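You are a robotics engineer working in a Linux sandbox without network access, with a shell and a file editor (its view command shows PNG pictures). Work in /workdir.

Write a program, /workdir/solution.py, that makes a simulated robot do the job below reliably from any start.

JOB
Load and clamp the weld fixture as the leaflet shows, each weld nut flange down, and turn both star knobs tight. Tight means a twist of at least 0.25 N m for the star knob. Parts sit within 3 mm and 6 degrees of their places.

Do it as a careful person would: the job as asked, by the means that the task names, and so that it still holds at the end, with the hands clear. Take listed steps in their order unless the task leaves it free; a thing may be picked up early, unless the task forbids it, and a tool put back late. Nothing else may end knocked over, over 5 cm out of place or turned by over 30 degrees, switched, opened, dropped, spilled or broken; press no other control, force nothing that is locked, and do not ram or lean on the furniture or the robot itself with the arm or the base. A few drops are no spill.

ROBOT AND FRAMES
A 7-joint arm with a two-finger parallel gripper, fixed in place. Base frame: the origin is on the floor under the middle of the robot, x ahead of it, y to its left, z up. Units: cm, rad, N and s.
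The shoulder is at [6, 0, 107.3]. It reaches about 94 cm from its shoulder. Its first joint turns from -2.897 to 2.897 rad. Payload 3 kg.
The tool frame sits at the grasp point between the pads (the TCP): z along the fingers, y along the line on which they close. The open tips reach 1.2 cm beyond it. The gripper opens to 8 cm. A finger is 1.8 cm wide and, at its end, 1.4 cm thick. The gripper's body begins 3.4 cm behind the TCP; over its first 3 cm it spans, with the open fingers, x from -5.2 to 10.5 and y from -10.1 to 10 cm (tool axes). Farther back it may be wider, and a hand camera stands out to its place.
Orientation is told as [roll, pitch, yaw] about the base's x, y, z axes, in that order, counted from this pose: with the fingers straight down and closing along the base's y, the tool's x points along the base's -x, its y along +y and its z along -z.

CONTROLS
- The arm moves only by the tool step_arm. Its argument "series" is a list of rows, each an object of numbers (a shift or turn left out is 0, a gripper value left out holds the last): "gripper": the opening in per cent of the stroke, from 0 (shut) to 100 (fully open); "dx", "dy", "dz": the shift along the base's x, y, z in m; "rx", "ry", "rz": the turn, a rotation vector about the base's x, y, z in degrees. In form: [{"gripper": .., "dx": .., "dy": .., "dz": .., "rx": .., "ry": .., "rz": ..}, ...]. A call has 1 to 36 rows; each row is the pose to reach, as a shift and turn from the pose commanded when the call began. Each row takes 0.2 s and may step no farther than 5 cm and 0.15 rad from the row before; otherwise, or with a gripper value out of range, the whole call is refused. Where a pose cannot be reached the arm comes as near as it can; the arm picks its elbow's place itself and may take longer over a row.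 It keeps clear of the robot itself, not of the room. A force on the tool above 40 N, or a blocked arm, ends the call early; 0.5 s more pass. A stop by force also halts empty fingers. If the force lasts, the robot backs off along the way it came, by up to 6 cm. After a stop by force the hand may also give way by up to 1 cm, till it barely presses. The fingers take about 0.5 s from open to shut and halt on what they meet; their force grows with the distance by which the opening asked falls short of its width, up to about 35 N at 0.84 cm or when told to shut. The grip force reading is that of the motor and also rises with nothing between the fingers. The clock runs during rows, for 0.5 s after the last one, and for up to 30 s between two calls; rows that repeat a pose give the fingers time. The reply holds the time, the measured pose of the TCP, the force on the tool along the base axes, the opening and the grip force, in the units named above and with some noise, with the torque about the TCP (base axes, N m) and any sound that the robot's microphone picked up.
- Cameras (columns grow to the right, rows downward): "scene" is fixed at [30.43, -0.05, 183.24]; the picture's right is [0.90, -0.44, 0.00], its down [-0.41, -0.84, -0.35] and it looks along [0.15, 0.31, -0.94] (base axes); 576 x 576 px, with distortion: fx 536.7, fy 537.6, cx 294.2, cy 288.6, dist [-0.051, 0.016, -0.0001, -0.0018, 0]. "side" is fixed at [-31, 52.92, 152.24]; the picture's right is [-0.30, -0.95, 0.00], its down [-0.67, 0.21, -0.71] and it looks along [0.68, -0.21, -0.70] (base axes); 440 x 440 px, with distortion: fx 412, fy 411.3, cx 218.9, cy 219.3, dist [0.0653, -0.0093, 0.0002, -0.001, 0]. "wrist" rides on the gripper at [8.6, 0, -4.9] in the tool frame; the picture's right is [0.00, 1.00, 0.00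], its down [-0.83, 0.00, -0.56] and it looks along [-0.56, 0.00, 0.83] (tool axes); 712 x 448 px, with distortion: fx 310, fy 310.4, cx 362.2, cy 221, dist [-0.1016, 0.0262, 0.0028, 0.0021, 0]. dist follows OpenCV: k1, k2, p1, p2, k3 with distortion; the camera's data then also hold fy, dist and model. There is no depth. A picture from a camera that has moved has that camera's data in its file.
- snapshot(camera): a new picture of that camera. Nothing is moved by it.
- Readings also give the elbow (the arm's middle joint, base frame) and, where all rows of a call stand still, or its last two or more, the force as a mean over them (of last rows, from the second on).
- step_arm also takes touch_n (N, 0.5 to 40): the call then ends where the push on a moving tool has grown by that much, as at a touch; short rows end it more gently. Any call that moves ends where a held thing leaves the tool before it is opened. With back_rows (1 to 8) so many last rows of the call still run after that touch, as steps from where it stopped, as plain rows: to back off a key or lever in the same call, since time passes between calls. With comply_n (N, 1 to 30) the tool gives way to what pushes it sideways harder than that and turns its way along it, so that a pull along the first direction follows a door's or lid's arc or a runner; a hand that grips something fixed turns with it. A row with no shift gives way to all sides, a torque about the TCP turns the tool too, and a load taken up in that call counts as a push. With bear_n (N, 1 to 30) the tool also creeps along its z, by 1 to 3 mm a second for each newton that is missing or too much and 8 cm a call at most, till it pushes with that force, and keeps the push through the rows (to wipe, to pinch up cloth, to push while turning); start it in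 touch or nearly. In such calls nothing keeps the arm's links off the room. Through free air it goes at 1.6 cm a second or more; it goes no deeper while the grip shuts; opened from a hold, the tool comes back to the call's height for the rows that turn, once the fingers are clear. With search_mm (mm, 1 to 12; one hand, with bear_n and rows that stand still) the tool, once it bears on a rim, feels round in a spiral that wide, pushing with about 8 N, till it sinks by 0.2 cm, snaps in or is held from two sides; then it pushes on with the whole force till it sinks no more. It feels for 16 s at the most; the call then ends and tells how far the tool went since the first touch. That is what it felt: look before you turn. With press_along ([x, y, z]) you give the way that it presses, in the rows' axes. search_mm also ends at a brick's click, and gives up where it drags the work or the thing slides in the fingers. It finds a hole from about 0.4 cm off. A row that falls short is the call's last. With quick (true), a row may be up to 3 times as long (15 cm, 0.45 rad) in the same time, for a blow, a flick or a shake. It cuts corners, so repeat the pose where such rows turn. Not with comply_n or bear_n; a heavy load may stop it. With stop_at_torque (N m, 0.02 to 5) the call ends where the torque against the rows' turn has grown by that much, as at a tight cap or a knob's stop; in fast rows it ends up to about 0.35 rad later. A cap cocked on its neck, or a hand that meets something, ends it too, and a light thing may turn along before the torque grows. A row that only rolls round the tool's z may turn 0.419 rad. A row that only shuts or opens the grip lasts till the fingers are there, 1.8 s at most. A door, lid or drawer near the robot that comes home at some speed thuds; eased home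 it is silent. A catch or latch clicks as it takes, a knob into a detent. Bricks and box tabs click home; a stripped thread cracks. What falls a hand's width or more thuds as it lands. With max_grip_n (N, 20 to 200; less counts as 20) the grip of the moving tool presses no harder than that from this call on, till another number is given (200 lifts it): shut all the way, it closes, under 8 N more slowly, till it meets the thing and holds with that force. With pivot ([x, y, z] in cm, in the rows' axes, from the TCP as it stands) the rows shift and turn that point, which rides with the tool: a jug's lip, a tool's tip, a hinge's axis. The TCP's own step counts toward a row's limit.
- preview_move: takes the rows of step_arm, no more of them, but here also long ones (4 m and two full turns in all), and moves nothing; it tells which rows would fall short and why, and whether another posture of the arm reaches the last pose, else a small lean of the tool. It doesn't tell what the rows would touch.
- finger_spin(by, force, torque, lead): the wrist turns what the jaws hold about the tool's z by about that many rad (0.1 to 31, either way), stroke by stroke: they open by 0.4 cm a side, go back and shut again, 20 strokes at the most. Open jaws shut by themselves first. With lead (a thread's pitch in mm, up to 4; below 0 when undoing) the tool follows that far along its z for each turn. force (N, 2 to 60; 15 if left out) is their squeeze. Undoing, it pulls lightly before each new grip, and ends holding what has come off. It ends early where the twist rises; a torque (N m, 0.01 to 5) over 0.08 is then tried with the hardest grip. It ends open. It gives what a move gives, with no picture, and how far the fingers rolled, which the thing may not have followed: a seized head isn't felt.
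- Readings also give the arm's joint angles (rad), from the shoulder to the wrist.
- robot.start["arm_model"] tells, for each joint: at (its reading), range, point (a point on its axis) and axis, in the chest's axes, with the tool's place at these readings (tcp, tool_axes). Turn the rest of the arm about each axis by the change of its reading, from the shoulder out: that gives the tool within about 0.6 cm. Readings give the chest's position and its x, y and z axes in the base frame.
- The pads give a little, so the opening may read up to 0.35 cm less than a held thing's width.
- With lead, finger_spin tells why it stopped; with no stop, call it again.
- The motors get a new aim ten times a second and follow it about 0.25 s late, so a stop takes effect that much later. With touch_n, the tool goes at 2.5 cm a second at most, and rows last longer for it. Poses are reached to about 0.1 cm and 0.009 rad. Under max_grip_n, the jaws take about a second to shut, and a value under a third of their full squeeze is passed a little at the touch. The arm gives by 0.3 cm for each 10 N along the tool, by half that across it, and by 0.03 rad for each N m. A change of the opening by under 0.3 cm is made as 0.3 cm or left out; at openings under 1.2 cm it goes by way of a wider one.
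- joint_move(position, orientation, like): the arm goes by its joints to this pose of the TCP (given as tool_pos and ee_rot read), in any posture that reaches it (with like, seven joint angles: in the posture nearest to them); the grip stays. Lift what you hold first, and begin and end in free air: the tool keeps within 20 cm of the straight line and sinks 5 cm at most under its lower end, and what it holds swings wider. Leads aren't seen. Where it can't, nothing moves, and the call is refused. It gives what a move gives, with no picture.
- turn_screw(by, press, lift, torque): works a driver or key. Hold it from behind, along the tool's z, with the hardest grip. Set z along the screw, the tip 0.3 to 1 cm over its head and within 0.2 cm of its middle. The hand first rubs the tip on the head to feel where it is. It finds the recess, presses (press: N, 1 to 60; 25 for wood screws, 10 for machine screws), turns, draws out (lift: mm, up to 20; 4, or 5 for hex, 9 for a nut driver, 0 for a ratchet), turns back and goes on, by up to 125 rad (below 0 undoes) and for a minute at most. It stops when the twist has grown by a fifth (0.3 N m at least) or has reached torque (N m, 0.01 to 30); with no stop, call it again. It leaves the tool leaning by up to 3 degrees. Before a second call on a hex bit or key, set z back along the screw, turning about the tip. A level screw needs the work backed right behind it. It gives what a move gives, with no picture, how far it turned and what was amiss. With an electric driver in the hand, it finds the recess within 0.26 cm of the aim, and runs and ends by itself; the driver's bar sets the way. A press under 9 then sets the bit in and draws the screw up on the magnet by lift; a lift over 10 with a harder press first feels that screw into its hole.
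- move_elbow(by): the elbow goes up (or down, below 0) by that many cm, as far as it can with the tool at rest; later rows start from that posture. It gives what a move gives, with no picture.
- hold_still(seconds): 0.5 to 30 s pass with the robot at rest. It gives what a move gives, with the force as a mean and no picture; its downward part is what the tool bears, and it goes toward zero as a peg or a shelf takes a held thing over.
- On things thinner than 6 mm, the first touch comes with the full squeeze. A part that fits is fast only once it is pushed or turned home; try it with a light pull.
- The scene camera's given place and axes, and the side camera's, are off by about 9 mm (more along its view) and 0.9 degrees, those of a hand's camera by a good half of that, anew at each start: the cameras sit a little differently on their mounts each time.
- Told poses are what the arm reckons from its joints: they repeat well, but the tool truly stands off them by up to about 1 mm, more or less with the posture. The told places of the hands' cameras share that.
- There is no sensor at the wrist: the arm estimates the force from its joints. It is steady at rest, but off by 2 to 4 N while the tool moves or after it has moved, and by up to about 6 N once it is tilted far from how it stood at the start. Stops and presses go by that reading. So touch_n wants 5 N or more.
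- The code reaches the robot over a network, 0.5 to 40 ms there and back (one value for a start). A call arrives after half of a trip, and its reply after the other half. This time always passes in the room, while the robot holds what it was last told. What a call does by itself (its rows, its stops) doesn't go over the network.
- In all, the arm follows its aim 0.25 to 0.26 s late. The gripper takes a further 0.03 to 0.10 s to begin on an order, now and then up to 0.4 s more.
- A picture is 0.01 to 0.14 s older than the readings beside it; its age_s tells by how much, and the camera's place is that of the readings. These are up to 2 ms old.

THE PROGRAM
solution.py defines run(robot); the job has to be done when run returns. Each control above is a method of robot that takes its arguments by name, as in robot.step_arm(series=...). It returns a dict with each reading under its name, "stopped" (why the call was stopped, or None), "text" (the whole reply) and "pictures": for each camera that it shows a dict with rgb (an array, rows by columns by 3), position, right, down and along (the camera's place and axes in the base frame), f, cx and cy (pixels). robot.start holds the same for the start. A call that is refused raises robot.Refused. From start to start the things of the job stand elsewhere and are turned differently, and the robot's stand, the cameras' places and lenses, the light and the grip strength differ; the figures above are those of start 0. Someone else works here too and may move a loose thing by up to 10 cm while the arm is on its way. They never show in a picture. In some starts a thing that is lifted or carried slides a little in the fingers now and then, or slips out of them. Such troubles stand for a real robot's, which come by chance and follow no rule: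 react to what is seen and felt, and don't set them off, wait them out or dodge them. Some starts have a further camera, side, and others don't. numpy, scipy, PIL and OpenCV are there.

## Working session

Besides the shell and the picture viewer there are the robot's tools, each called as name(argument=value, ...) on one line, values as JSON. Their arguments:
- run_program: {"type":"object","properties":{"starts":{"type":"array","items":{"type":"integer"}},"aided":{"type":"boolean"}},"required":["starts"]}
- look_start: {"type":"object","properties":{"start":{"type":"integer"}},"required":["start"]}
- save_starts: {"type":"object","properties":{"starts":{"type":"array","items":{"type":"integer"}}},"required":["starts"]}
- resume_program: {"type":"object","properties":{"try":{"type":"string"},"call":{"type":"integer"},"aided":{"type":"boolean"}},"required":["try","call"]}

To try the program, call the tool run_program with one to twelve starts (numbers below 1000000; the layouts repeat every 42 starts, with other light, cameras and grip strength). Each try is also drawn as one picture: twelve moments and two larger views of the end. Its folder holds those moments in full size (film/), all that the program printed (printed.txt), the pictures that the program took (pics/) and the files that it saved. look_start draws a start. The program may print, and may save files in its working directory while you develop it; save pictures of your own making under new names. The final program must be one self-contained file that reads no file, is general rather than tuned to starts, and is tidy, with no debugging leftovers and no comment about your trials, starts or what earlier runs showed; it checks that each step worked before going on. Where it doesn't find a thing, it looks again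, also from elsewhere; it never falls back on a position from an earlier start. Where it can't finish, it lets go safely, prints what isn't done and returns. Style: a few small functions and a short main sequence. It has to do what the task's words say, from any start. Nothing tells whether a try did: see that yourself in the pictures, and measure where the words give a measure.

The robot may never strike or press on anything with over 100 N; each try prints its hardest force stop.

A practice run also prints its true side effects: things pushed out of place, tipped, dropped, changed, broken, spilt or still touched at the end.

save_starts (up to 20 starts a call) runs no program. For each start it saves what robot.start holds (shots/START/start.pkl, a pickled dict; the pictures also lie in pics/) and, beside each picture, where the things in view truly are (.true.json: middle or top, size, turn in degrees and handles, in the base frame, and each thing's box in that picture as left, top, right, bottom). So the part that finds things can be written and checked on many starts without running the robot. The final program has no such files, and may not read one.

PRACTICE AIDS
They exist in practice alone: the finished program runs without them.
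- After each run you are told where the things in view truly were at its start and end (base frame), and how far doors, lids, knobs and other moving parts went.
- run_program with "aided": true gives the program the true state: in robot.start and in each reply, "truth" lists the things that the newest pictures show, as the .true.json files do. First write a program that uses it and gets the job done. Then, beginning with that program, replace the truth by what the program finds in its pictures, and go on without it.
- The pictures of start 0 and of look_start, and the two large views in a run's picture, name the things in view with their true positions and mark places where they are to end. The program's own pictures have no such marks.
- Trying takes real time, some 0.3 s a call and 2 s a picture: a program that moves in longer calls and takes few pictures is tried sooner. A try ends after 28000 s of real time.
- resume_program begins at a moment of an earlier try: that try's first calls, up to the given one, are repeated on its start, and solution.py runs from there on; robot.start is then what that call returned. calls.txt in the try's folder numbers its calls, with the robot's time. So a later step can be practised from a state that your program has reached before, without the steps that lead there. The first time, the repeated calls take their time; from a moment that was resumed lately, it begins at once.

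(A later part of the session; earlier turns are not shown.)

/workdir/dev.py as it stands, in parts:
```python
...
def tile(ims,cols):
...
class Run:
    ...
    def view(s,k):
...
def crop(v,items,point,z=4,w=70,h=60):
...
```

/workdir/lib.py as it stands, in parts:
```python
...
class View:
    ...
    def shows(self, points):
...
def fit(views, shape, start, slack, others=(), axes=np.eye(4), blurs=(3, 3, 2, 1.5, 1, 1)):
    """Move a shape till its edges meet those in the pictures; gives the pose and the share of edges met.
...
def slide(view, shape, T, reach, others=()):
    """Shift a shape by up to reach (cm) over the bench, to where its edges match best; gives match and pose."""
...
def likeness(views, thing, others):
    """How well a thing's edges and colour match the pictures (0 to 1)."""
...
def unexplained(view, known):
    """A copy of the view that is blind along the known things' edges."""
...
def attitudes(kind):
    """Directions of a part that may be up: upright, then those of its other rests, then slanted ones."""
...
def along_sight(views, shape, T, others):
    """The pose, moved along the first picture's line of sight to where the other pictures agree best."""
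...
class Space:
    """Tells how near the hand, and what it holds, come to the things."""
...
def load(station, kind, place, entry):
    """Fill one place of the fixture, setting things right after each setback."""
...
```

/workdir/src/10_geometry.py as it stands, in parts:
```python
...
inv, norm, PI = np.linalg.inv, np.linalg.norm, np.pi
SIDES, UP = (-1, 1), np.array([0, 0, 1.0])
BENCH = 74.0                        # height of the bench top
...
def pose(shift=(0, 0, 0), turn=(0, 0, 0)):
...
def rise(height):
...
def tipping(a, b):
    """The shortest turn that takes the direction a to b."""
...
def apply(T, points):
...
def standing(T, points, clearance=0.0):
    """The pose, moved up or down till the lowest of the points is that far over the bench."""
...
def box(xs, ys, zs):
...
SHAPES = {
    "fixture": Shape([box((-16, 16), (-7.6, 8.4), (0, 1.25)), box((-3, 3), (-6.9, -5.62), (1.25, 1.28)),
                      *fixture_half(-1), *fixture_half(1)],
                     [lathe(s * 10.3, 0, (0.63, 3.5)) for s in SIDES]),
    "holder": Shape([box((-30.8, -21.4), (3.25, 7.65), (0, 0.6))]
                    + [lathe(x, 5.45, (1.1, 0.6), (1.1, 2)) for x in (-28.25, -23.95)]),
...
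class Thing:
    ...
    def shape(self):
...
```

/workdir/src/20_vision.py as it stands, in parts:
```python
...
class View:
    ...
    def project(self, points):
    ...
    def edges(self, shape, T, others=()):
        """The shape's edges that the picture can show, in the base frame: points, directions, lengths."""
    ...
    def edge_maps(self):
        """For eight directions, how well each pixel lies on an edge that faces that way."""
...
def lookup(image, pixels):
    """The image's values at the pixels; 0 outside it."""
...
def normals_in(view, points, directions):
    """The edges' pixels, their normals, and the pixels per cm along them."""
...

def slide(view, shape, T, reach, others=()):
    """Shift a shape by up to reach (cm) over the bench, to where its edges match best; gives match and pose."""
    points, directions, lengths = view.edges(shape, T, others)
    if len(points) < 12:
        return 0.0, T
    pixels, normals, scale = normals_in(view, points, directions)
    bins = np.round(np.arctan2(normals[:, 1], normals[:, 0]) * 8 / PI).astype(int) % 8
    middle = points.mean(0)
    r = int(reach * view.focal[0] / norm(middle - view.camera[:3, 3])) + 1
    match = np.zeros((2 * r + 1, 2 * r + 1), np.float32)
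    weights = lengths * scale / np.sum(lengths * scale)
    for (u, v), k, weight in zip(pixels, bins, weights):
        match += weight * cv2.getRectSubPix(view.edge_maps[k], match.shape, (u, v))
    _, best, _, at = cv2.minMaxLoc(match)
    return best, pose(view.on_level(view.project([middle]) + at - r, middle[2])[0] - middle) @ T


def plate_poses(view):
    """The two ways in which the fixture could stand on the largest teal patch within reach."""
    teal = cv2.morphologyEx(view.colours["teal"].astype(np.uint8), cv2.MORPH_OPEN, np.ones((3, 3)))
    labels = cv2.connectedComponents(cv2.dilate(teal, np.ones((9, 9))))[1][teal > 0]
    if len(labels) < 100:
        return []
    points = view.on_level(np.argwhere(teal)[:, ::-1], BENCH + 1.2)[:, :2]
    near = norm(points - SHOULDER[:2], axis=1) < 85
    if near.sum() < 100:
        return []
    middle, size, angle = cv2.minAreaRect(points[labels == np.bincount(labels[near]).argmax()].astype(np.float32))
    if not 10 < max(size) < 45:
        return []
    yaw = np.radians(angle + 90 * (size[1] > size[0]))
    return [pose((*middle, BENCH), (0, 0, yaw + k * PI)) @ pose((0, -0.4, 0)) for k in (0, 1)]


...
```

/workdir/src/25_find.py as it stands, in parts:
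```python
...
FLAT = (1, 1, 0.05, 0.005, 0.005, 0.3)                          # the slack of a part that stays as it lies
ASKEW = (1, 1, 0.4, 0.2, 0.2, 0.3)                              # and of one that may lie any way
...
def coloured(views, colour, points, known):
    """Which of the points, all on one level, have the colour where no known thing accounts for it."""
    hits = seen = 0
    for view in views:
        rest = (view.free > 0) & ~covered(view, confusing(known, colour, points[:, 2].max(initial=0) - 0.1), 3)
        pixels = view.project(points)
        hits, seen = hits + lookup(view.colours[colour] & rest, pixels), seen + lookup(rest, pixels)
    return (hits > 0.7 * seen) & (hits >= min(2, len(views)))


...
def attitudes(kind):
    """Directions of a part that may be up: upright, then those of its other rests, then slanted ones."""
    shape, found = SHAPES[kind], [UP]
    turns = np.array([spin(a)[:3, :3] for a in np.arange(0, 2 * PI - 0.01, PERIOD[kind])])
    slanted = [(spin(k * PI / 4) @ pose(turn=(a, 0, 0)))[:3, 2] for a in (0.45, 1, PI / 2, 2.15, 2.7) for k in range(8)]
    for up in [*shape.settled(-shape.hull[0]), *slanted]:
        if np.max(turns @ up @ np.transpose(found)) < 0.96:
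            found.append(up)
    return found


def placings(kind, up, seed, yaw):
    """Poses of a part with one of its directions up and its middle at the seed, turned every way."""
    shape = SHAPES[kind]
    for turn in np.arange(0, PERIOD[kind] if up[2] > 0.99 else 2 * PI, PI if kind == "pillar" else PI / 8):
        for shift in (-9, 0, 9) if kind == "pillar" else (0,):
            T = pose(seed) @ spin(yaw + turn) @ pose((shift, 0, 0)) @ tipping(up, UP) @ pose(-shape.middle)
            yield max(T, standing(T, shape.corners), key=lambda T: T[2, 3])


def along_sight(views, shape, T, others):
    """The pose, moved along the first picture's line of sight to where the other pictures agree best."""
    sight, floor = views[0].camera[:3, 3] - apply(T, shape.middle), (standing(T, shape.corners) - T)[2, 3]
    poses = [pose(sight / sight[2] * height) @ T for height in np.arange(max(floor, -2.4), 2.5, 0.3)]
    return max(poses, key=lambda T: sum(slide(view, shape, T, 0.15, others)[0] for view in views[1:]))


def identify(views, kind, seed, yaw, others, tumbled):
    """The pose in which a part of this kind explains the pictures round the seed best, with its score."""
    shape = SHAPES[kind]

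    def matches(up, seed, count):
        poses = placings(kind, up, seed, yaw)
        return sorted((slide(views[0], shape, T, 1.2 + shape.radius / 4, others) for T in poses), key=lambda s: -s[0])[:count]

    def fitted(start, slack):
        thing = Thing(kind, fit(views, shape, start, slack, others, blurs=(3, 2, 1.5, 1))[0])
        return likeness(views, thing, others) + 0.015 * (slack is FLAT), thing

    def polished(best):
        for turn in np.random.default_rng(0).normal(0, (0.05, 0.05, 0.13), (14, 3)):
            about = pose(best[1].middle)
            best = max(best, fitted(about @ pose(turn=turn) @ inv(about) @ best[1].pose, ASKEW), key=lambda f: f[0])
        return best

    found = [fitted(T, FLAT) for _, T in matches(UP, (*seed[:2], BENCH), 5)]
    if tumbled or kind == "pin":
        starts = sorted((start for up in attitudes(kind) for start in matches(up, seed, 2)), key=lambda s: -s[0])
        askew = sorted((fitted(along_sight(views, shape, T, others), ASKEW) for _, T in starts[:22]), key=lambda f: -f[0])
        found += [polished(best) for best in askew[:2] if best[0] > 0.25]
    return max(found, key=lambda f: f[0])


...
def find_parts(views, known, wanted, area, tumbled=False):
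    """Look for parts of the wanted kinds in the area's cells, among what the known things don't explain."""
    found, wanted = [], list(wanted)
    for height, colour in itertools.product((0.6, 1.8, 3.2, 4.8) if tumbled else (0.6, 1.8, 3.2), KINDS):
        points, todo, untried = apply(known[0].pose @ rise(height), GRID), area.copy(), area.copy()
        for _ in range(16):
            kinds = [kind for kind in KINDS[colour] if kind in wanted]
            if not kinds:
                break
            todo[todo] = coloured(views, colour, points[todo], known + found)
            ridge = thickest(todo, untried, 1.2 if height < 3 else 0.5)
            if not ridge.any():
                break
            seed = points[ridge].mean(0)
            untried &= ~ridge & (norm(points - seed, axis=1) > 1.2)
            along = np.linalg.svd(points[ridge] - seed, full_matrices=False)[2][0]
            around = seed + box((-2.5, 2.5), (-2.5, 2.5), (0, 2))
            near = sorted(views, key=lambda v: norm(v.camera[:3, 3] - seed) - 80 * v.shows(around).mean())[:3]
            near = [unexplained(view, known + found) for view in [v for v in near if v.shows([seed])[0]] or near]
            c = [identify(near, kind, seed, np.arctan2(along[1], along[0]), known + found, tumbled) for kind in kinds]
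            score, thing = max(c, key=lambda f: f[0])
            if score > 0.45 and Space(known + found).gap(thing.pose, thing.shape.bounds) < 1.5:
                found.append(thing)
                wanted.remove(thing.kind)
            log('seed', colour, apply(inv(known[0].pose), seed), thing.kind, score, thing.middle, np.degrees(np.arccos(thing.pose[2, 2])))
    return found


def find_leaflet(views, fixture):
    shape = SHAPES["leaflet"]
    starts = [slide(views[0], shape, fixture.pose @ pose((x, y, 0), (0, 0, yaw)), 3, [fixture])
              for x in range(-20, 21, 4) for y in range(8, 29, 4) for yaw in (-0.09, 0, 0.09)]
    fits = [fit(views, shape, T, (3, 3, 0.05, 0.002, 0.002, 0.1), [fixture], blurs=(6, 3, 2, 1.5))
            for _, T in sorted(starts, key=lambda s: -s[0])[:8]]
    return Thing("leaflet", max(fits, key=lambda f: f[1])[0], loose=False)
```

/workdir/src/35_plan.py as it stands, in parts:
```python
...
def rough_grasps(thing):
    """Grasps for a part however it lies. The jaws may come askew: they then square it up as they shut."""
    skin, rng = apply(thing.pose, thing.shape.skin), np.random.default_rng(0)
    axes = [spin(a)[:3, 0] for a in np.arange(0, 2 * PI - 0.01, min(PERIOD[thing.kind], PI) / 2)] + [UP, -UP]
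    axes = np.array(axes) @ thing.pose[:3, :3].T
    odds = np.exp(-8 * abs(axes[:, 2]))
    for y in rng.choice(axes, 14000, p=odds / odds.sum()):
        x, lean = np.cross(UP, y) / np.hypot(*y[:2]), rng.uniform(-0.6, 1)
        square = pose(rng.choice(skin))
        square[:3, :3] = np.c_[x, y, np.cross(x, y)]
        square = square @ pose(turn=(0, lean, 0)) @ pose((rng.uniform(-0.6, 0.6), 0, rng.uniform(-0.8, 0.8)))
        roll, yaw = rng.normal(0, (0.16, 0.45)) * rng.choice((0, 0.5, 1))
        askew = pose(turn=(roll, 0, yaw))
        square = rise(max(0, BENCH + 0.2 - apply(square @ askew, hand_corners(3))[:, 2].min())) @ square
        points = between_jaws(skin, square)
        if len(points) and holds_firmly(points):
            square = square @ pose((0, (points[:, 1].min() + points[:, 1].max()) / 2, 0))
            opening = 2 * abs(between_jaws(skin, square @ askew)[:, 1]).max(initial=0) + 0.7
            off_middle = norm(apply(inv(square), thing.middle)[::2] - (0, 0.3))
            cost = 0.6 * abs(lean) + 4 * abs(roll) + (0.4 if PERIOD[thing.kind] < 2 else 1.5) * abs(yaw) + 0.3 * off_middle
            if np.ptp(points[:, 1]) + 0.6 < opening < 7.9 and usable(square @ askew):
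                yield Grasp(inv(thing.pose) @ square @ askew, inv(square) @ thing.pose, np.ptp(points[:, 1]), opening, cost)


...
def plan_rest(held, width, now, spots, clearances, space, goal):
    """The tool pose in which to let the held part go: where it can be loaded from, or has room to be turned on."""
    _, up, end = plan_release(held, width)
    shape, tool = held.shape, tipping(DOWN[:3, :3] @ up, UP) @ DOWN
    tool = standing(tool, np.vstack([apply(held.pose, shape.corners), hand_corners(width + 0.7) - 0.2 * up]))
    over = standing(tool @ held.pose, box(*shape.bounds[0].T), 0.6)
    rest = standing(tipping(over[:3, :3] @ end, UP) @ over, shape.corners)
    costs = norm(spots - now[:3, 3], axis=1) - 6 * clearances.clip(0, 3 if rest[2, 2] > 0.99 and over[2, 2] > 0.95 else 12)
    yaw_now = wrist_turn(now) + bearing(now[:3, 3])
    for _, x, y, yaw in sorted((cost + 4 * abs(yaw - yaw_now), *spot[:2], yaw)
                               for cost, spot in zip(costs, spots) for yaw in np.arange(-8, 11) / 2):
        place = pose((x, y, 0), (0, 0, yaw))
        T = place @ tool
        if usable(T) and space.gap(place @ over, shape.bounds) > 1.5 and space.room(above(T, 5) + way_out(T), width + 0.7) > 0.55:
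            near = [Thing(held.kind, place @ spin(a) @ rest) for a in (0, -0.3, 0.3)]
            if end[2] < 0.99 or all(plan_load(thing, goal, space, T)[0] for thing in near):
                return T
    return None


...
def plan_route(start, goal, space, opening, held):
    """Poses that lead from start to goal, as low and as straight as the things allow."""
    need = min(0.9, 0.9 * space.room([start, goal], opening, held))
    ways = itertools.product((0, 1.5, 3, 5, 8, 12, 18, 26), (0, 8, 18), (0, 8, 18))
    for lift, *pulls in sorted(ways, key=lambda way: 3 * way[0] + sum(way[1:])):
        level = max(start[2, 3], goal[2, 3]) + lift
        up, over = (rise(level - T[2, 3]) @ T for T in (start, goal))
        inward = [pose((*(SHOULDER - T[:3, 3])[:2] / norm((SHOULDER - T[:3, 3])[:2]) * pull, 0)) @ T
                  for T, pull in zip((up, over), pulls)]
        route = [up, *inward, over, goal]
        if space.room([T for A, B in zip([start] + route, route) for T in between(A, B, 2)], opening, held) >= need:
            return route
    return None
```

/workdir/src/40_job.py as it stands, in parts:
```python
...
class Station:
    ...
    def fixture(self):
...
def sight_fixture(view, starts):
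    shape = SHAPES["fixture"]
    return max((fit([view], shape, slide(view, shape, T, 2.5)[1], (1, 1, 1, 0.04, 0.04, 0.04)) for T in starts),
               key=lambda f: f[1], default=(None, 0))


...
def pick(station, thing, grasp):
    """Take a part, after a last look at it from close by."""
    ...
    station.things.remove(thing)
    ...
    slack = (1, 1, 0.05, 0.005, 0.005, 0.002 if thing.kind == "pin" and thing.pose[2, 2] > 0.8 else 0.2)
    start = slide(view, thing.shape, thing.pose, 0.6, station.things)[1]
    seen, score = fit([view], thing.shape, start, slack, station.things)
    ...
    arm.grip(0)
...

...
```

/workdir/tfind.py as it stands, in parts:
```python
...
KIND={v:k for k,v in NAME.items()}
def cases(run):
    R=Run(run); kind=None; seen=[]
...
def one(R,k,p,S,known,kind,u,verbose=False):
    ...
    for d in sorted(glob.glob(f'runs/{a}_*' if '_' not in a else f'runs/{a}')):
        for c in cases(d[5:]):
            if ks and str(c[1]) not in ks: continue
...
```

```bash
cd /workdir && python - <<'E'
import pickle,glob,numpy as np
for d in sorted(glob.glob('runs/01[45]_*')+glob.glob('runs/024*')):
    c=[x for x in pickle.load(open(d+'/calls.pkl','rb')) if x[1]!='snapshot']
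    fr=[];st=[];g=[]
    for a,b in zip(c,c[1:]):
        if 'stop_at_torque' in b[2]:
            e=b[3]['ft_torque'][2]-a[3]['ft_torque'][2]; (st if b[3]['stopped'] else fr).append(e); g.append(b[3]['gripper_force'])
    if fr: print(d[5:],'grip',np.median(g),'free',np.round(np.percentile(fr,[0,50,100]),2),'stops',np.round(st,2))
E
grep -n -i -E "knob|twist|tight" runs/024_start24/printed.txt | head -5; ls runs/024_start24
```

```text
014_start1 grip 29.0 free [-0.1   0.03  0.22] stops [-0.28 -0.39 -0.23 -0.43]
014_start2 grip 27.1 free [-0.22 -0.04  0.27] stops [-0.39 -0.6  -0.03 -0.16]
014_start3 grip 27.9 free [-0.25 -0.01  0.25] stops [-0.38 -0.73 -0.34 -0.4 ]
014_start4 grip 28.1 free [-0.24 -0.01  0.36] stops [-0.32 -0.15 -0.25 -0.2 ]
015_start10 grip 26.9 free [-0.23  0.04  0.32] stops [-0.47 -0.3  -0.45 -0.45]
015_start11 grip 26.5 free [-0.26  0.07  0.23] stops [-0.28 -0.11 -0.15 -0.14]
015_start12 grip 30.0 free [-0.21  0.02  0.22] stops [-0.21 -0.17 -0.2  -0.12]
015_start5 grip 28.05 free [-0.22  0.02  0.22] stops [-0.61 -0.22 -0.24 -0.16]
015_start8 grip 32.0 free [-0.37  0.    0.19] stops [-0.26 -0.39 -0.48 -0.59]
015_start9 grip 23.0 free [-0.22  0.04  0.32] stops [-0.23 -0.22 -0.42 -0.01]
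024_start24 grip 20.05 free [-0.32  0.04  0.32] stops [-0.16  0.3  -0.2  -0.57]
024_start25 grip 27.0 free [-0.3   0.    0.21] stops [-0.39 -0.26 -0.39 -0.56]
024_start28 grip 22.0 free [-0.21 -0.02  0.27] stops [-0.49 -0.44 -0.34 -0.3 ]
024_start29 grip 23.9 free [-0.3   0.01  0.41] stops [-0.1  -0.63 -0.39  0.02]
024_start30 grip 23.0 free [-0.23 -0.01  0.17] stops [-0.48 -0.24 -0.19 -0.38]
3:The fixture is loaded and both knobs are tight.
calls.pkl
calls.txt
film
film.png
log.txt
pics
printed.txt
solution.py
state_114.pkl
state_125.pkl
state_136.pkl
state_147.pkl
state_172.pkl
state_199.pkl
state_212.pkl
state_239.pkl
state_251.pkl
state_263.pkl
state_30.pkl
state_351.pkl
state_42.pkl
state_53.pkl
state_65.pkl
state_76.pkl
state_87.pkl
```

```bash
cd /workdir && python - <<'E'
from tfind import *
ims=[]
for r,ks in (('024_start28',(16,23)),('020_start15',(14,))):
    for c in cases(r):
        if c[1] in ks:
            views,f,L=one(*c); print(c[6],f[0].middle)
            ims+=[crop(v,[(t.shape,t.pose) for t in f],c[6]['centre'],4,48,36) for v in views]
cv2.imwrite('v/a.png',tile(ims,3))
E
sed -n '/^194\/55/,/=====.*bracket/p' runs/024_start28/log.txt | grep -v -E "inhand|fixture|insert|search|check" | head -20 | cut -c1-150
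```

```text
024_start28 16 pin [-20.7, 7.9, 0.9] e0.40 t108/100 WRONG [0.48] 5s
{'name': 'pilot pin', 'centre': [38.0, 67.3, 74.9], 'size': [2.0, 2.0, 5.0], 'yaw': 14.0, 'tilt': 100, 'foot_top_z': [73.1, 76.7]} [38.36514113 67.18393736 75.00773868]
024_start28 23 pin [-19.8, 8.5, 0.9] e0.36 t100/100 WRONG [0.47] 5s
{'name': 'pilot pin', 'centre': [39.0, 67.1, 74.9], 'size': [2.0, 2.0, 5.0], 'yaw': 158.0, 'tilt': 100, 'foot_top_z': [73.2, 76.6]} [39.35324127 67.14953108 74.88914437]
020_start15 14 pin [-5.6, -13.1, 0.9] e0.41 t99/100 WRONG [0.59] 5s
{'name': 'pilot pin', 'centre': [37.4, 24.1, 74.9], 'size': [2.0, 2.0, 5.0], 'yaw': -59.0, 'tilt': 100, 'foot_top_z': [73.3, 76.5]} [37.44131592 24.23544836 74.51237389]
194/55 ===== nut [7.30 0.00 4.38] t 411.50 q [1.15 0.57 -0.39 1.93 0.32 0.70 -1.77]
194/55 fetch nut [-36.38 12.18 -0.02] 1.00 0.45 [0.31 0.00 -0.95]
196/56 refit [-0.05 0.03 -0.01] [0.01 -0.00 0.08] 0.82 lean 0.32
198/56 grip 1.87 1.98 22.00
201/56 set down [-27.20 -2.40 1.59] [0.30 0.00 -0.96] 3.23 [0.01 0.01 0.05] stopped in row 11: the force on the tool changed b
211/59 review [26.17 64.93 74.58] missing ['nut']
217/62 seed brass [-27.44 -2.08 0.60] nut 0.84 [26.16 64.94 74.51] 0.04
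217/62 review [23.68 53.42 74.03] missing []
219/63 refit [-0.05 0.05 0.02] [0.00 -0.05 -1.26] 0.85 lean 0.00
221/63 grip 1.66 1.72 22.10
228/65 ===== bracket [0.00 0.00 3.03] t 482.30 q [1.05 0.56 -0.33 1.93 0.27 0.70 -1.80]
```

View /workdir/v/a.png

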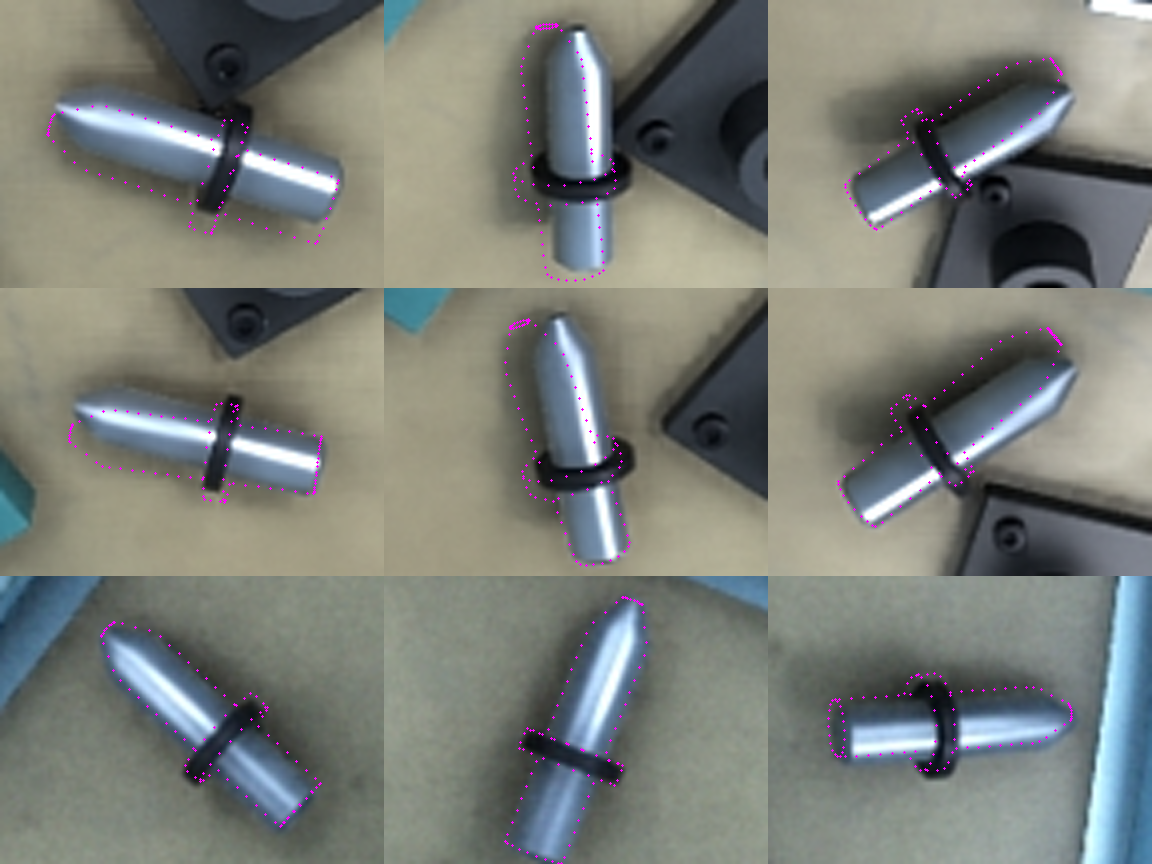

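```bash
cd /workdir && python - <<'E'
def sub(f,a,b):
    s=open(f).read(); assert s.count(a)==1,(f,a,s.count(a)); open(f,'w').write(s.replace(a,b))
f='src/25_find.py'
sub(f,'''        thing = Thing(kind, fit(views, shape, start, slack, others, blurs=(3, 2, 1.5, 1))[0])
''','''        thing = Thing(kind, unsunk(fit(views, shape, start, slack, others, blurs=blurs)[0], shape))
''')
sub(f,'def fitted(start, slack):','def fitted(start, slack, blurs=(3, 2, 1.5, 1)):')
sub(f,'''        for turn in np.random.default_rng(0).normal(0, (0.05, 0.05, 0.13), (14, 3)):
            about = pose(best[1].middle)
            best = max(best, fitted(about @ pose(turn=turn) @ inv(about) @ best[1].pose, ASKEW), key=lambda f: f[0])
''','''        for nudge in np.random.default_rng(0).normal(0, (0.2, 0.2, 0.1, 0.05, 0.05, 0.12), (24, 6)):
            start = pose(best[1].middle + nudge[:3], nudge[3:]) @ pose(-best[1].middle) @ best[1].pose
            best = max(best, fitted(start, ASKEW, (1.5, 1.5, 1)), key=lambda f: f[0])
''')
sub(f,'''            yield max(T, standing(T, shape.corners), key=lambda T: T[2, 3])
''','''            yield unsunk(T, shape)
''')
sub(f,'''def placings(''','''def unsunk(T, shape):
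    """The pose, raised where it would have the shape inside the bench."""
    return max(T, standing(T, shape.corners, -0.05), key=lambda T: T[2, 3])


def placings(''')
sub(f,'(hits > 0.7 * seen)','(hits > 0.65 * seen)')
f='src/35_plan.py'
sub(f,'''    rest = standing(tipping(over[:3, :3] @ end, UP) @ over, shape.corners)
''','''    middle = pose(apply(over, shape.middle))
    rest = standing(middle @ tipping(over[:3, :3] @ end, UP) @ inv(middle) @ over, shape.corners)
''')
sub(f,'clearances.clip(0, 3 if','clearances.clip(0, 5 if')
sub(f,'''    odds = np.exp(-8 * abs(axes[:, 2]))
''','''    odds = np.exp(-8 * abs(axes[:, 2])) * (abs(axes[:, 2]) < 0.9)
''')
sub(f,'''(0, 8, 18), (0, 8, 18))
    for lift, *pulls in sorted(ways, key=lambda way: 3 * way[0] + sum(way[1:])):
        level = max(start[2, 3], goal[2, 3]) + lift
        up, over = (rise(level - T[2, 3]) @ T for T in (start, goal))
''','''(0, 8, 18), (0, 8, 18), (False, True))
    for lift, *pulls, sloping in sorted(ways, key=lambda way: np.dot(way, (3, 1, 1, 3))):
        up, over = (rise(lift + (0 if sloping else max(start[2, 3], goal[2, 3]) - T[2, 3])) @ T for T in (start, goal))
''')
E
./build.sh && (python tfind.py 023 024_start28:59,16,23,27 > /tmp/a.txt 2>&1 & python tfind.py 020 024_start25 024_start22 > /tmp/b.txt 2>&1; wait; cat /tmp/a.txt /tmp/b.txt | cut -c1-170 | sed 's/_start/_/' | grep -E "pin|WRONG|MISS|,.*,.*,|024|0\.[45].\]")
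```

```text
023_18 14 pin [-22.7, -1.9, 0.9] e0.10 t99/100 [0.55] 7s
023_18 21 pin [-45.7, -10.2, 0.9] e0.10 t96/100 [0.56] 7s
023_18 25 pin [-46.8, -9.7, 0.9] e0.07 t98/100 [0.57] 7s
023_18 53 pillar [0.7, -9.5, 2.1] e0.21 t12/13 [0.19, 0.33, 0.62] 39s
023_18 60 doubler [-11.8, -11.0, 0.7] e0.10 t179/180 [0.58] 13s
023_19 14 pin [-10.3, 4.9, 2.5] e0.05 t83/85 [0.58] 5s
023_19 21 pin [-42.5, -7.2, 0.9] e0.15 t101/100 [0.13, 0.52] 9s
023_20 18 pin [-9.6, -8.5, 1.0] e0.14 t106/103 [0.7] 6s
023_21 14 pin [-12.7, -6.0, 2.3] e0.16 t103/100 [0.63] 6s
023_21 18 pin [-23.6, -13.8, 0.9] e0.20 t100/100 [0.67] 6s
023_21 43 pillar [1.4, -5.1, 3.2] e0.13 t14/14 [0.31, 0.02, 0.02, 0.82] 37s
020_15 14 pin [-5.6, -13.1, 0.9] e0.14 t101/100 [0.57] 7s
020_15 21 pin [-21.8, -11.5, 0.9] e0.14 t99/100 [0.65] 7s
020_16 14 pin [-7.2, 11.4, 0.9] e0.13 t100/100 [0.6] 6s
024_25 22 pin [-26.4, 3.0, 1.1] MISSED t76 [0.3, 0.02, 0.03, 0.04, 0.02, 0.02, 0.05] 19s
024_22 57 cleat [28.2, -4.1, 0.2] e0.08 t144/145 [0.59] 13s
```

```bash
cd /workdir && sed -i 's/if len(new)!=1 or any(norm(np.subtract(new\[0\]\[.centre.\],c))<.4 for c in seen): continue/if len(new)!=1 or (not ALL and any(norm(np.subtract(new[0]["centre"],c))<.4 for c in seen)): continue/; s/^def cases(run):/def cases(run,ALL=False):/; s/for c in cases(d\[5:\]):/for c in cases(d[5:],bool(ks)):/; s/a,\*ks=a.split(.:.)/a,*ks=re.split("[:,]",a)/' tfind.py && python - <<'E'
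from tfind import *
ims=[]
for r,ks in (('024_start28',(16,23,59)),('024_start25',(22,25))):
    for c in cases(r,True):
        if c[1] in ks:
            views,f,L=one(*c); print([a[2].round(1).tolist() for a in L])
            if r[-1]=='5' or c[1]==59: ims+=[crop(v,[(t.shape,t.pose) for t in f],c[6]['centre'],3,60,44) for v in views]
cv2.imwrite('v/a.png',tile(ims,3))
E
```

```text
024_start28 16 pin [-20.7, 7.9, 0.9] e0.12 t100/100 [0.73] 6s
[[-21.2, 8.6, 0.6]]
024_start28 23 pin [-19.8, 8.5, 0.9] e0.05 t99/100 [0.69] 6s
[[-19.8, 8.7, 0.6]]
024_start28 59 nut [-27.3, -2.1, 0.5] e0.07 t0/0 [0.83] 8s
[[-27.3, -2.1, 0.6]]
024_start25 22 pin [-26.4, 3.0, 1.1] MISSED t76 [0.3, 0.02, 0.03, 0.04, 0.02, 0.02, 0.05] 18s
[[-26.5, 1.5, 0.6], [-24.0, -22.4, 3.2], [-8.4, -8.4, 3.2], [-17.6, -5.6, 3.2], [-3.8, 6.4, 3.2], [-22.7, -20.9, 4.8], [-8.6, -8.8, 4.8]]
024_start25 25 pin [-26.4, 3.0, 1.1] e0.72 t59/76 WRONG [0.5] 6s
[[-26.2, 1.2, 0.6]]
```

View /workdir/v/a.png

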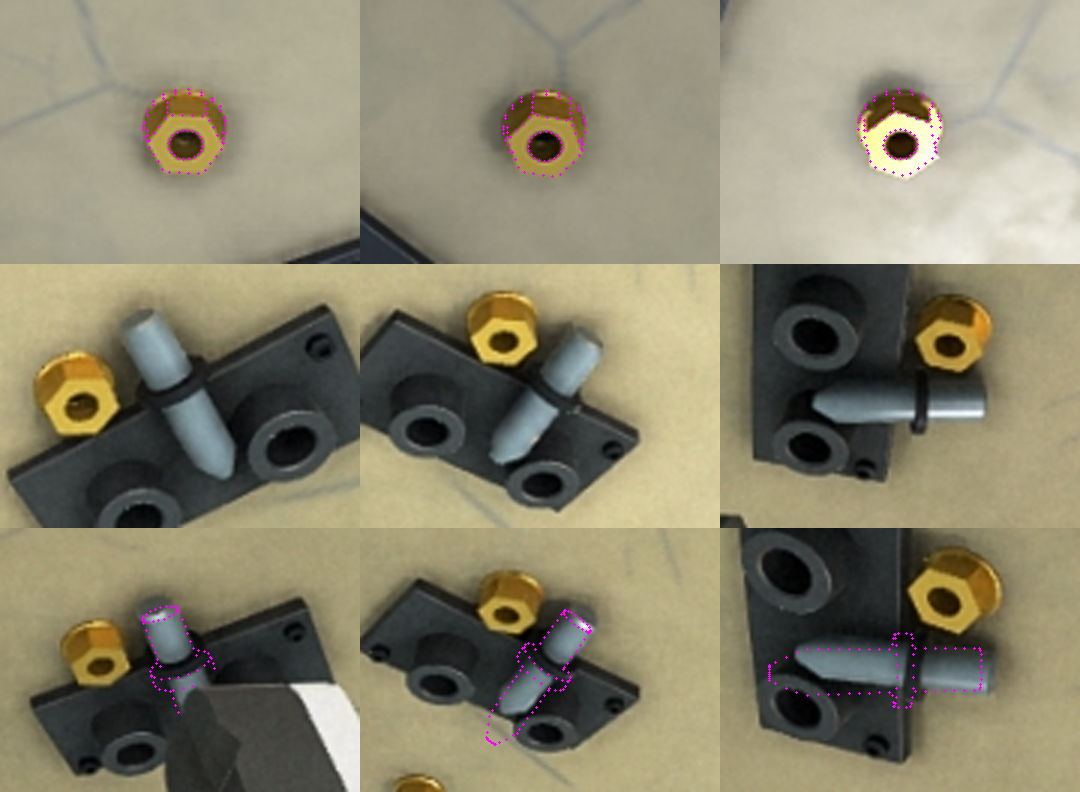

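```bash
cd /workdir && python - <<'E'
from tfind import *
for c in cases('024_start25',True):
    if c[1] in (22,25):
        R,k,p,S,known,kind,u=c; F=known[0].pose; shape=SHAPES['pin']
        for mask in (1,0):
            views=[R.view(j) for j in (k-2,k-1,k)]; seed=apply(F,(-26.4,1.4,.6))
            views=sorted(views, key=lambda v: norm(v.camera[:3, 3] - seed) - 80 * v.shows(seed + box((-2.5, 2.5), (-2.5, 2.5), (0, 2))).mean())
            if mask: views=[unexplained(v,known) for v in views]
            out=[]
            for up in attitudes('pin'):
                for s,T in sorted((slide(views[0],shape,T,1.9,known) for T in placings('pin',up,seed,0.3)),key=lambda s:-s[0])[:4]:
                    T2=fit(views,shape,along_sight(views,shape,T,known),ASKEW,known,blurs=(3,2,1.5,1))[0]; t=Thing('pin',T2)
                    out.append((round(s,2),round(np.degrees(np.arccos(up[2]))),round(likeness(views,t,known),2),round(norm(t.middle-u['centre']),1)))
            print(k,mask,[tuple(map(float,o)) for o in sorted(out,reverse=True)[:12]])
E
```

```text
22 1 [(0.32, 155.0, 0.26, 1.8), (0.32, 123.0, 0.25, 1.2), (0.32, 26.0, 0.22, 2.9), (0.31, 57.0, 0.2, 1.2), (0.3, 155.0, 0.15, 3.2), (0.3, 123.0, 0.2, 2.0), (0.29, 180.0, 0.27, 2.0), (0.29, 180.0, 0.27, 2.0), (0.29, 180.0, 0.27, 2.0), (0.29, 180.0, 0.27, 2.0), (0.29, 155.0, 0.07, 3.4), (0.29, 123.0, 0.24, 2.0)]
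22 0 [(0.41, 123.0, 0.28, 2.6), (0.39, 26.0, 0.28, 3.0), (0.38, 57.0, 0.52, 0.6), (0.37, 155.0, 0.24, 2.7), (0.37, 155.0, 0.19, 3.0), (0.37, 26.0, 0.23, 2.9), (0.36, 123.0, 0.27, 2.7), (0.36, 123.0, 0.2, 3.7), (0.36, 57.0, 0.2, 3.8), (0.35, 155.0, 0.04, 1.9), (0.35, 57.0, 0.27, 2.3), (0.35, 26.0, 0.16, 2.8)]
25 1 [(0.32, 57.0, 0.22, 2.1), (0.29, 123.0, 0.23, 2.2), (0.29, 26.0, 0.3, 3.7), (0.28, 123.0, 0.24, 3.6), (0.27, 57.0, 0.44, 2.6), (0.27, 57.0, 0.17, 5.1), (0.27, 26.0, 0.19, 4.0), (0.26, 123.0, 0.35, 1.5), (0.26, 123.0, 0.18, 4.0), (0.25, 57.0, 0.29, 1.2), (0.25, 26.0, 0.33, 3.2), (0.24, 155.0, 0.17, 4.5)]
25 0 [(0.42, 57.0, 0.39, 0.8), (0.41, 123.0, 0.26, 2.8), (0.38, 100.0, 0.21, 1.9), (0.37, 100.0, 0.16, 1.9), (0.36, 57.0, 0.29, 3.5), (0.35, 123.0, 0.25, 3.1), (0.35, 57.0, 0.28, 1.7), (0.33, 155.0, 0.13, 1.2), (0.33, 155.0, 0.12, 1.3), (0.33, 123.0, 0.26, 2.2), (0.33, 100.0, 0.46, 1.0), (0.33, 57.0, 0.33, 0.8)]
```

```bash
cd /workdir && grep -n "slide(" src/*.py | cut -c1-170 && python - <<'E'
def sub(f,a,b):
    s=open(f).read(); assert s.count(a)==1,(f,a,s.count(a)); open(f,'w').write(s.replace(a,b))
f='src/20_vision.py'
s=open(f).read(); a=s.index('def slide('); b=s.index('def plate_poses')
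s=s[:a]+'''def slide(views, shape, T, reach, others=(), heights=(0,)):
    """Shift a shape by up to reach (cm), and by one of the heights, to where its edges match best.

    Gives the match and the pose.
    """
    steps = np.linspace(-reach, reach, 2 * int(reach / 0.1) + 1)
    shifts = np.stack(np.meshgrid(steps, steps, heights), axis=-1).reshape(-1, 3)
    total = -1e-6 * norm(shifts, axis=1)
    for view in views:
        points, directions, lengths = view.edges(shape, T, others)
        if len(points) < 12:
            continue
        pixels, normals, scale = normals_in(view, points, directions)
        bins = np.round(np.arctan2(normals[:, 1], normals[:, 0]) * 8 / PI).astype(int) % 8
        moves = shifts @ (view.project(points.mean(0) + np.eye(3)) - view.project(points.mean(0) - np.eye(3))) / 2
        r = np.ceil(abs(moves).max(0)).astype(int)
        match = np.zeros(2 * r[::-1] + 1, np.float32)
        for (u, v), k, weight in zip(pixels, bins, lengths * scale / np.sum(lengths * scale)):
            cv2.scaleAdd(cv2.getRectSubPix(view.edge_maps[k], match.shape[::-1], (u, v)), weight, match, match)
        total += lookup(match, moves + r)
    return total.max(), pose(shifts[total.argmax()]) @ T


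'''+s[b:]
open(f,'w').write(s)
f='src/25_find.py'
s=open(f).read(); a=s.index('def along_sight('); b=s.index('def identify'); s=s[:a]+s[b:]; open(f,'w').write(s)
sub(f,'''    def matches(up, seed, count):
        poses = placings(kind, up, seed, yaw)
        return sorted((slide(views[0], shape, T, 1.2 + shape.radius / 4, others) for T in poses), key=lambda s: -s[0])[:count]
''','''    def matches(up, seed, heights):
        for T in placings(kind, up, seed, yaw):
            floor = (standing(T, shape.corners) - T)[2, 3]
            yield slide(views, shape, T, 1.2 + shape.radius / 4, others, np.unique(np.maximum(heights, floor)))
''')
sub(f,'''    found = [fitted(T, FLAT) for _, T in matches(UP, (*seed[:2], BENCH), 5)]
''','''    found = [fitted(T, FLAT) for _, T in leading(matches(UP, (*seed[:2], BENCH), [0]), 5)]
''')
sub(f,'''        starts = sorted((start for up in attitudes(kind) for start in matches(up, seed, 2)), key=lambda s: -s[0])
        askew = sorted((fitted(along_sight(views, shape, T, others), ASKEW) for _, T in starts[:22]), key=lambda f: -f[0])
        found += [polished(best) for best in askew[:2] if best[0] > 0.25]
''','''        starts = [start for up in attitudes(kind) for start in leading(matches(up, seed, np.arange(-9, 10) / 4), 3)]
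        askew = [fitted(T, ASKEW) for _, T in leading(starts, 20)]
        found += [polished(best) for best in leading(askew, 2) if best[0] > 0.25]
''')
sub(f,'''def identify(''','''def leading(scored, count):
    return sorted(scored, key=lambda item: -item[0])[:count]


def identify(''')
sub(f,'(0.45, 1, PI / 2, 2.15, 2.7)','(0.45, 0.9, 1.3, 1.75, 2.2, 2.7)')
sub(f,'slide(views[0], shape, fixture.pose','slide(views[:1], shape, fixture.pose')
sub(f,'for _, T in sorted(starts, key=lambda s: -s[0])[:8]]','for _, T in leading(starts, 8)]')
sub(f,'''            near = [unexplained(view, known + found) for view''','''            others = [thing for thing in known + found if norm(thing.middle - seed) < thing.shape.radius + 18]
            near = [unexplained(view, others) for view''')
sub(f,'np.arctan2(along[1], along[0]), known + found, tumbled)','np.arctan2(along[1], along[0]), others, tumbled)')
sub(f,'Space(known + found).gap','Space(others).gap')
f='src/40_job.py'
sub(f,'slide(view, shape, T, 2.5)','slide([view], shape, T, 2.5)')
sub(f,'slide(view, thing.shape, thing.pose, 0.6','slide([view], thing.shape, thing.pose, 0.6')
E
./build.sh && (python tfind.py 023 024_start28:59,16,23,27 > /tmp/a.txt 2>&1 & python tfind.py 024_start25:22,25 024_start22 020  > /tmp/b.txt 2>&1; wait; cat /tmp/a.txt /tmp/b.txt | cut -c1-170 | sed 's/_start/_/' | grep -E "023|WRONG|MISS|,.*,.*,|024|0\.[45].\]|Error")
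```

```text
src/20_vision.py:134:def slide(view, shape, T, reach, others=()):
src/25_find.py:101:    return max(poses, key=lambda T: sum(slide(view, shape, T, 0.15, others)[0] for view in views[1:]))
src/25_find.py:110:        return sorted((slide(views[0], shape, T, 1.2 + shape.radius / 4, others) for T in poses), key=lambda s: -s[0])[:count]
src/25_find.py:168:    starts = [slide(views[0], shape, fixture.pose @ pose((x, y, 0), (0, 0, yaw)), 3, [fixture])
src/40_job.py:81:    return max((fit([view], shape, slide(view, shape, T, 2.5)[1], (1, 1, 1, 0.04, 0.04, 0.04)) for T in starts),
src/40_job.py:159:    start = slide(view, thing.shape, thing.pose, 0.6, station.things)[1]
023_18 14 pin [-22.7, -1.9, 0.9] e0.12 t100/100 [0.56] 6s
023_18 21 pin [-45.7, -10.2, 0.9] e0.05 t98/100 [0.56] 3s
023_18 25 pin [-46.8, -9.7, 0.9] e0.07 t98/100 [0.57] 3s
023_18 36 block [-9.8, -3.0, 3.7] e0.07 t79/80 [0.64] 9s
023_18 53 pillar [0.7, -9.5, 2.1] e0.45 t7/13 WRONG [0.18, 0.36, 0.54] 34s
023_18 60 doubler [-11.8, -11.0, 0.7] e0.10 t178/180 [0.58] 12s
023_19 14 pin [-10.3, 4.9, 2.5] e1.04 t97/85 WRONG [0.55] 4s
023_19 21 pin [-42.5, -7.2, 0.9] e0.15 t100/100 [0.14, 0.51] 4s
023_19 38 block [-3.9, -10.4, 2.1] e0.11 t92/92 [0.68] 8s
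023_20 18 pin [-9.6, -8.5, 1.0] e0.08 t105/103 [0.76] 5s
023_21 14 pin [-12.7, -6.0, 2.3] e0.15 t103/100 [0.63] 5s
023_21 18 pin [-23.6, -13.8, 0.9] e0.18 t99/100 [0.68] 5s
023_21 32 block [1.1, -7.4, 2.7] e0.09 t124/124 [0.82] 8s
023_21 43 pillar [1.4, -5.1, 3.2] e0.26 t16/14 [0.68] 11s
023_21 54 doubler [-15.3, -10.7, 0.7] e0.07 t179/180 [0.83] 12s
023_21 72 nut [-10.6, -3.9, 1.9] e0.12 t176/180 [0.84] 6s
024_28 16 pin [-20.7, 7.9, 0.9] e0.10 t101/100 [0.73] 5s
024_28 23 pin [-19.8, 8.5, 0.9] e0.03 t100/100 [0.69] 5s
024_28 27 pin [-42.3, -16.0, 0.9] e0.01 t101/100 [0.74] 3s
024_28 59 nut [-27.3, -2.1, 0.5] e0.05 t0/0 [0.83] 5s
024_25 22 pin [-26.4, 3.0, 1.1] e0.13 t74/76 [0.82] 6s
024_25 25 pin [-26.4, 3.0, 1.1] e0.11 t74/76 [0.72] 5s
024_22 57 cleat [28.2, -4.1, 0.2] e0.08 t144/145 [0.59] 14s
020_15 14 pin [-5.6, -13.1, 0.9] e0.09 t99/100 [0.52] 5s
```

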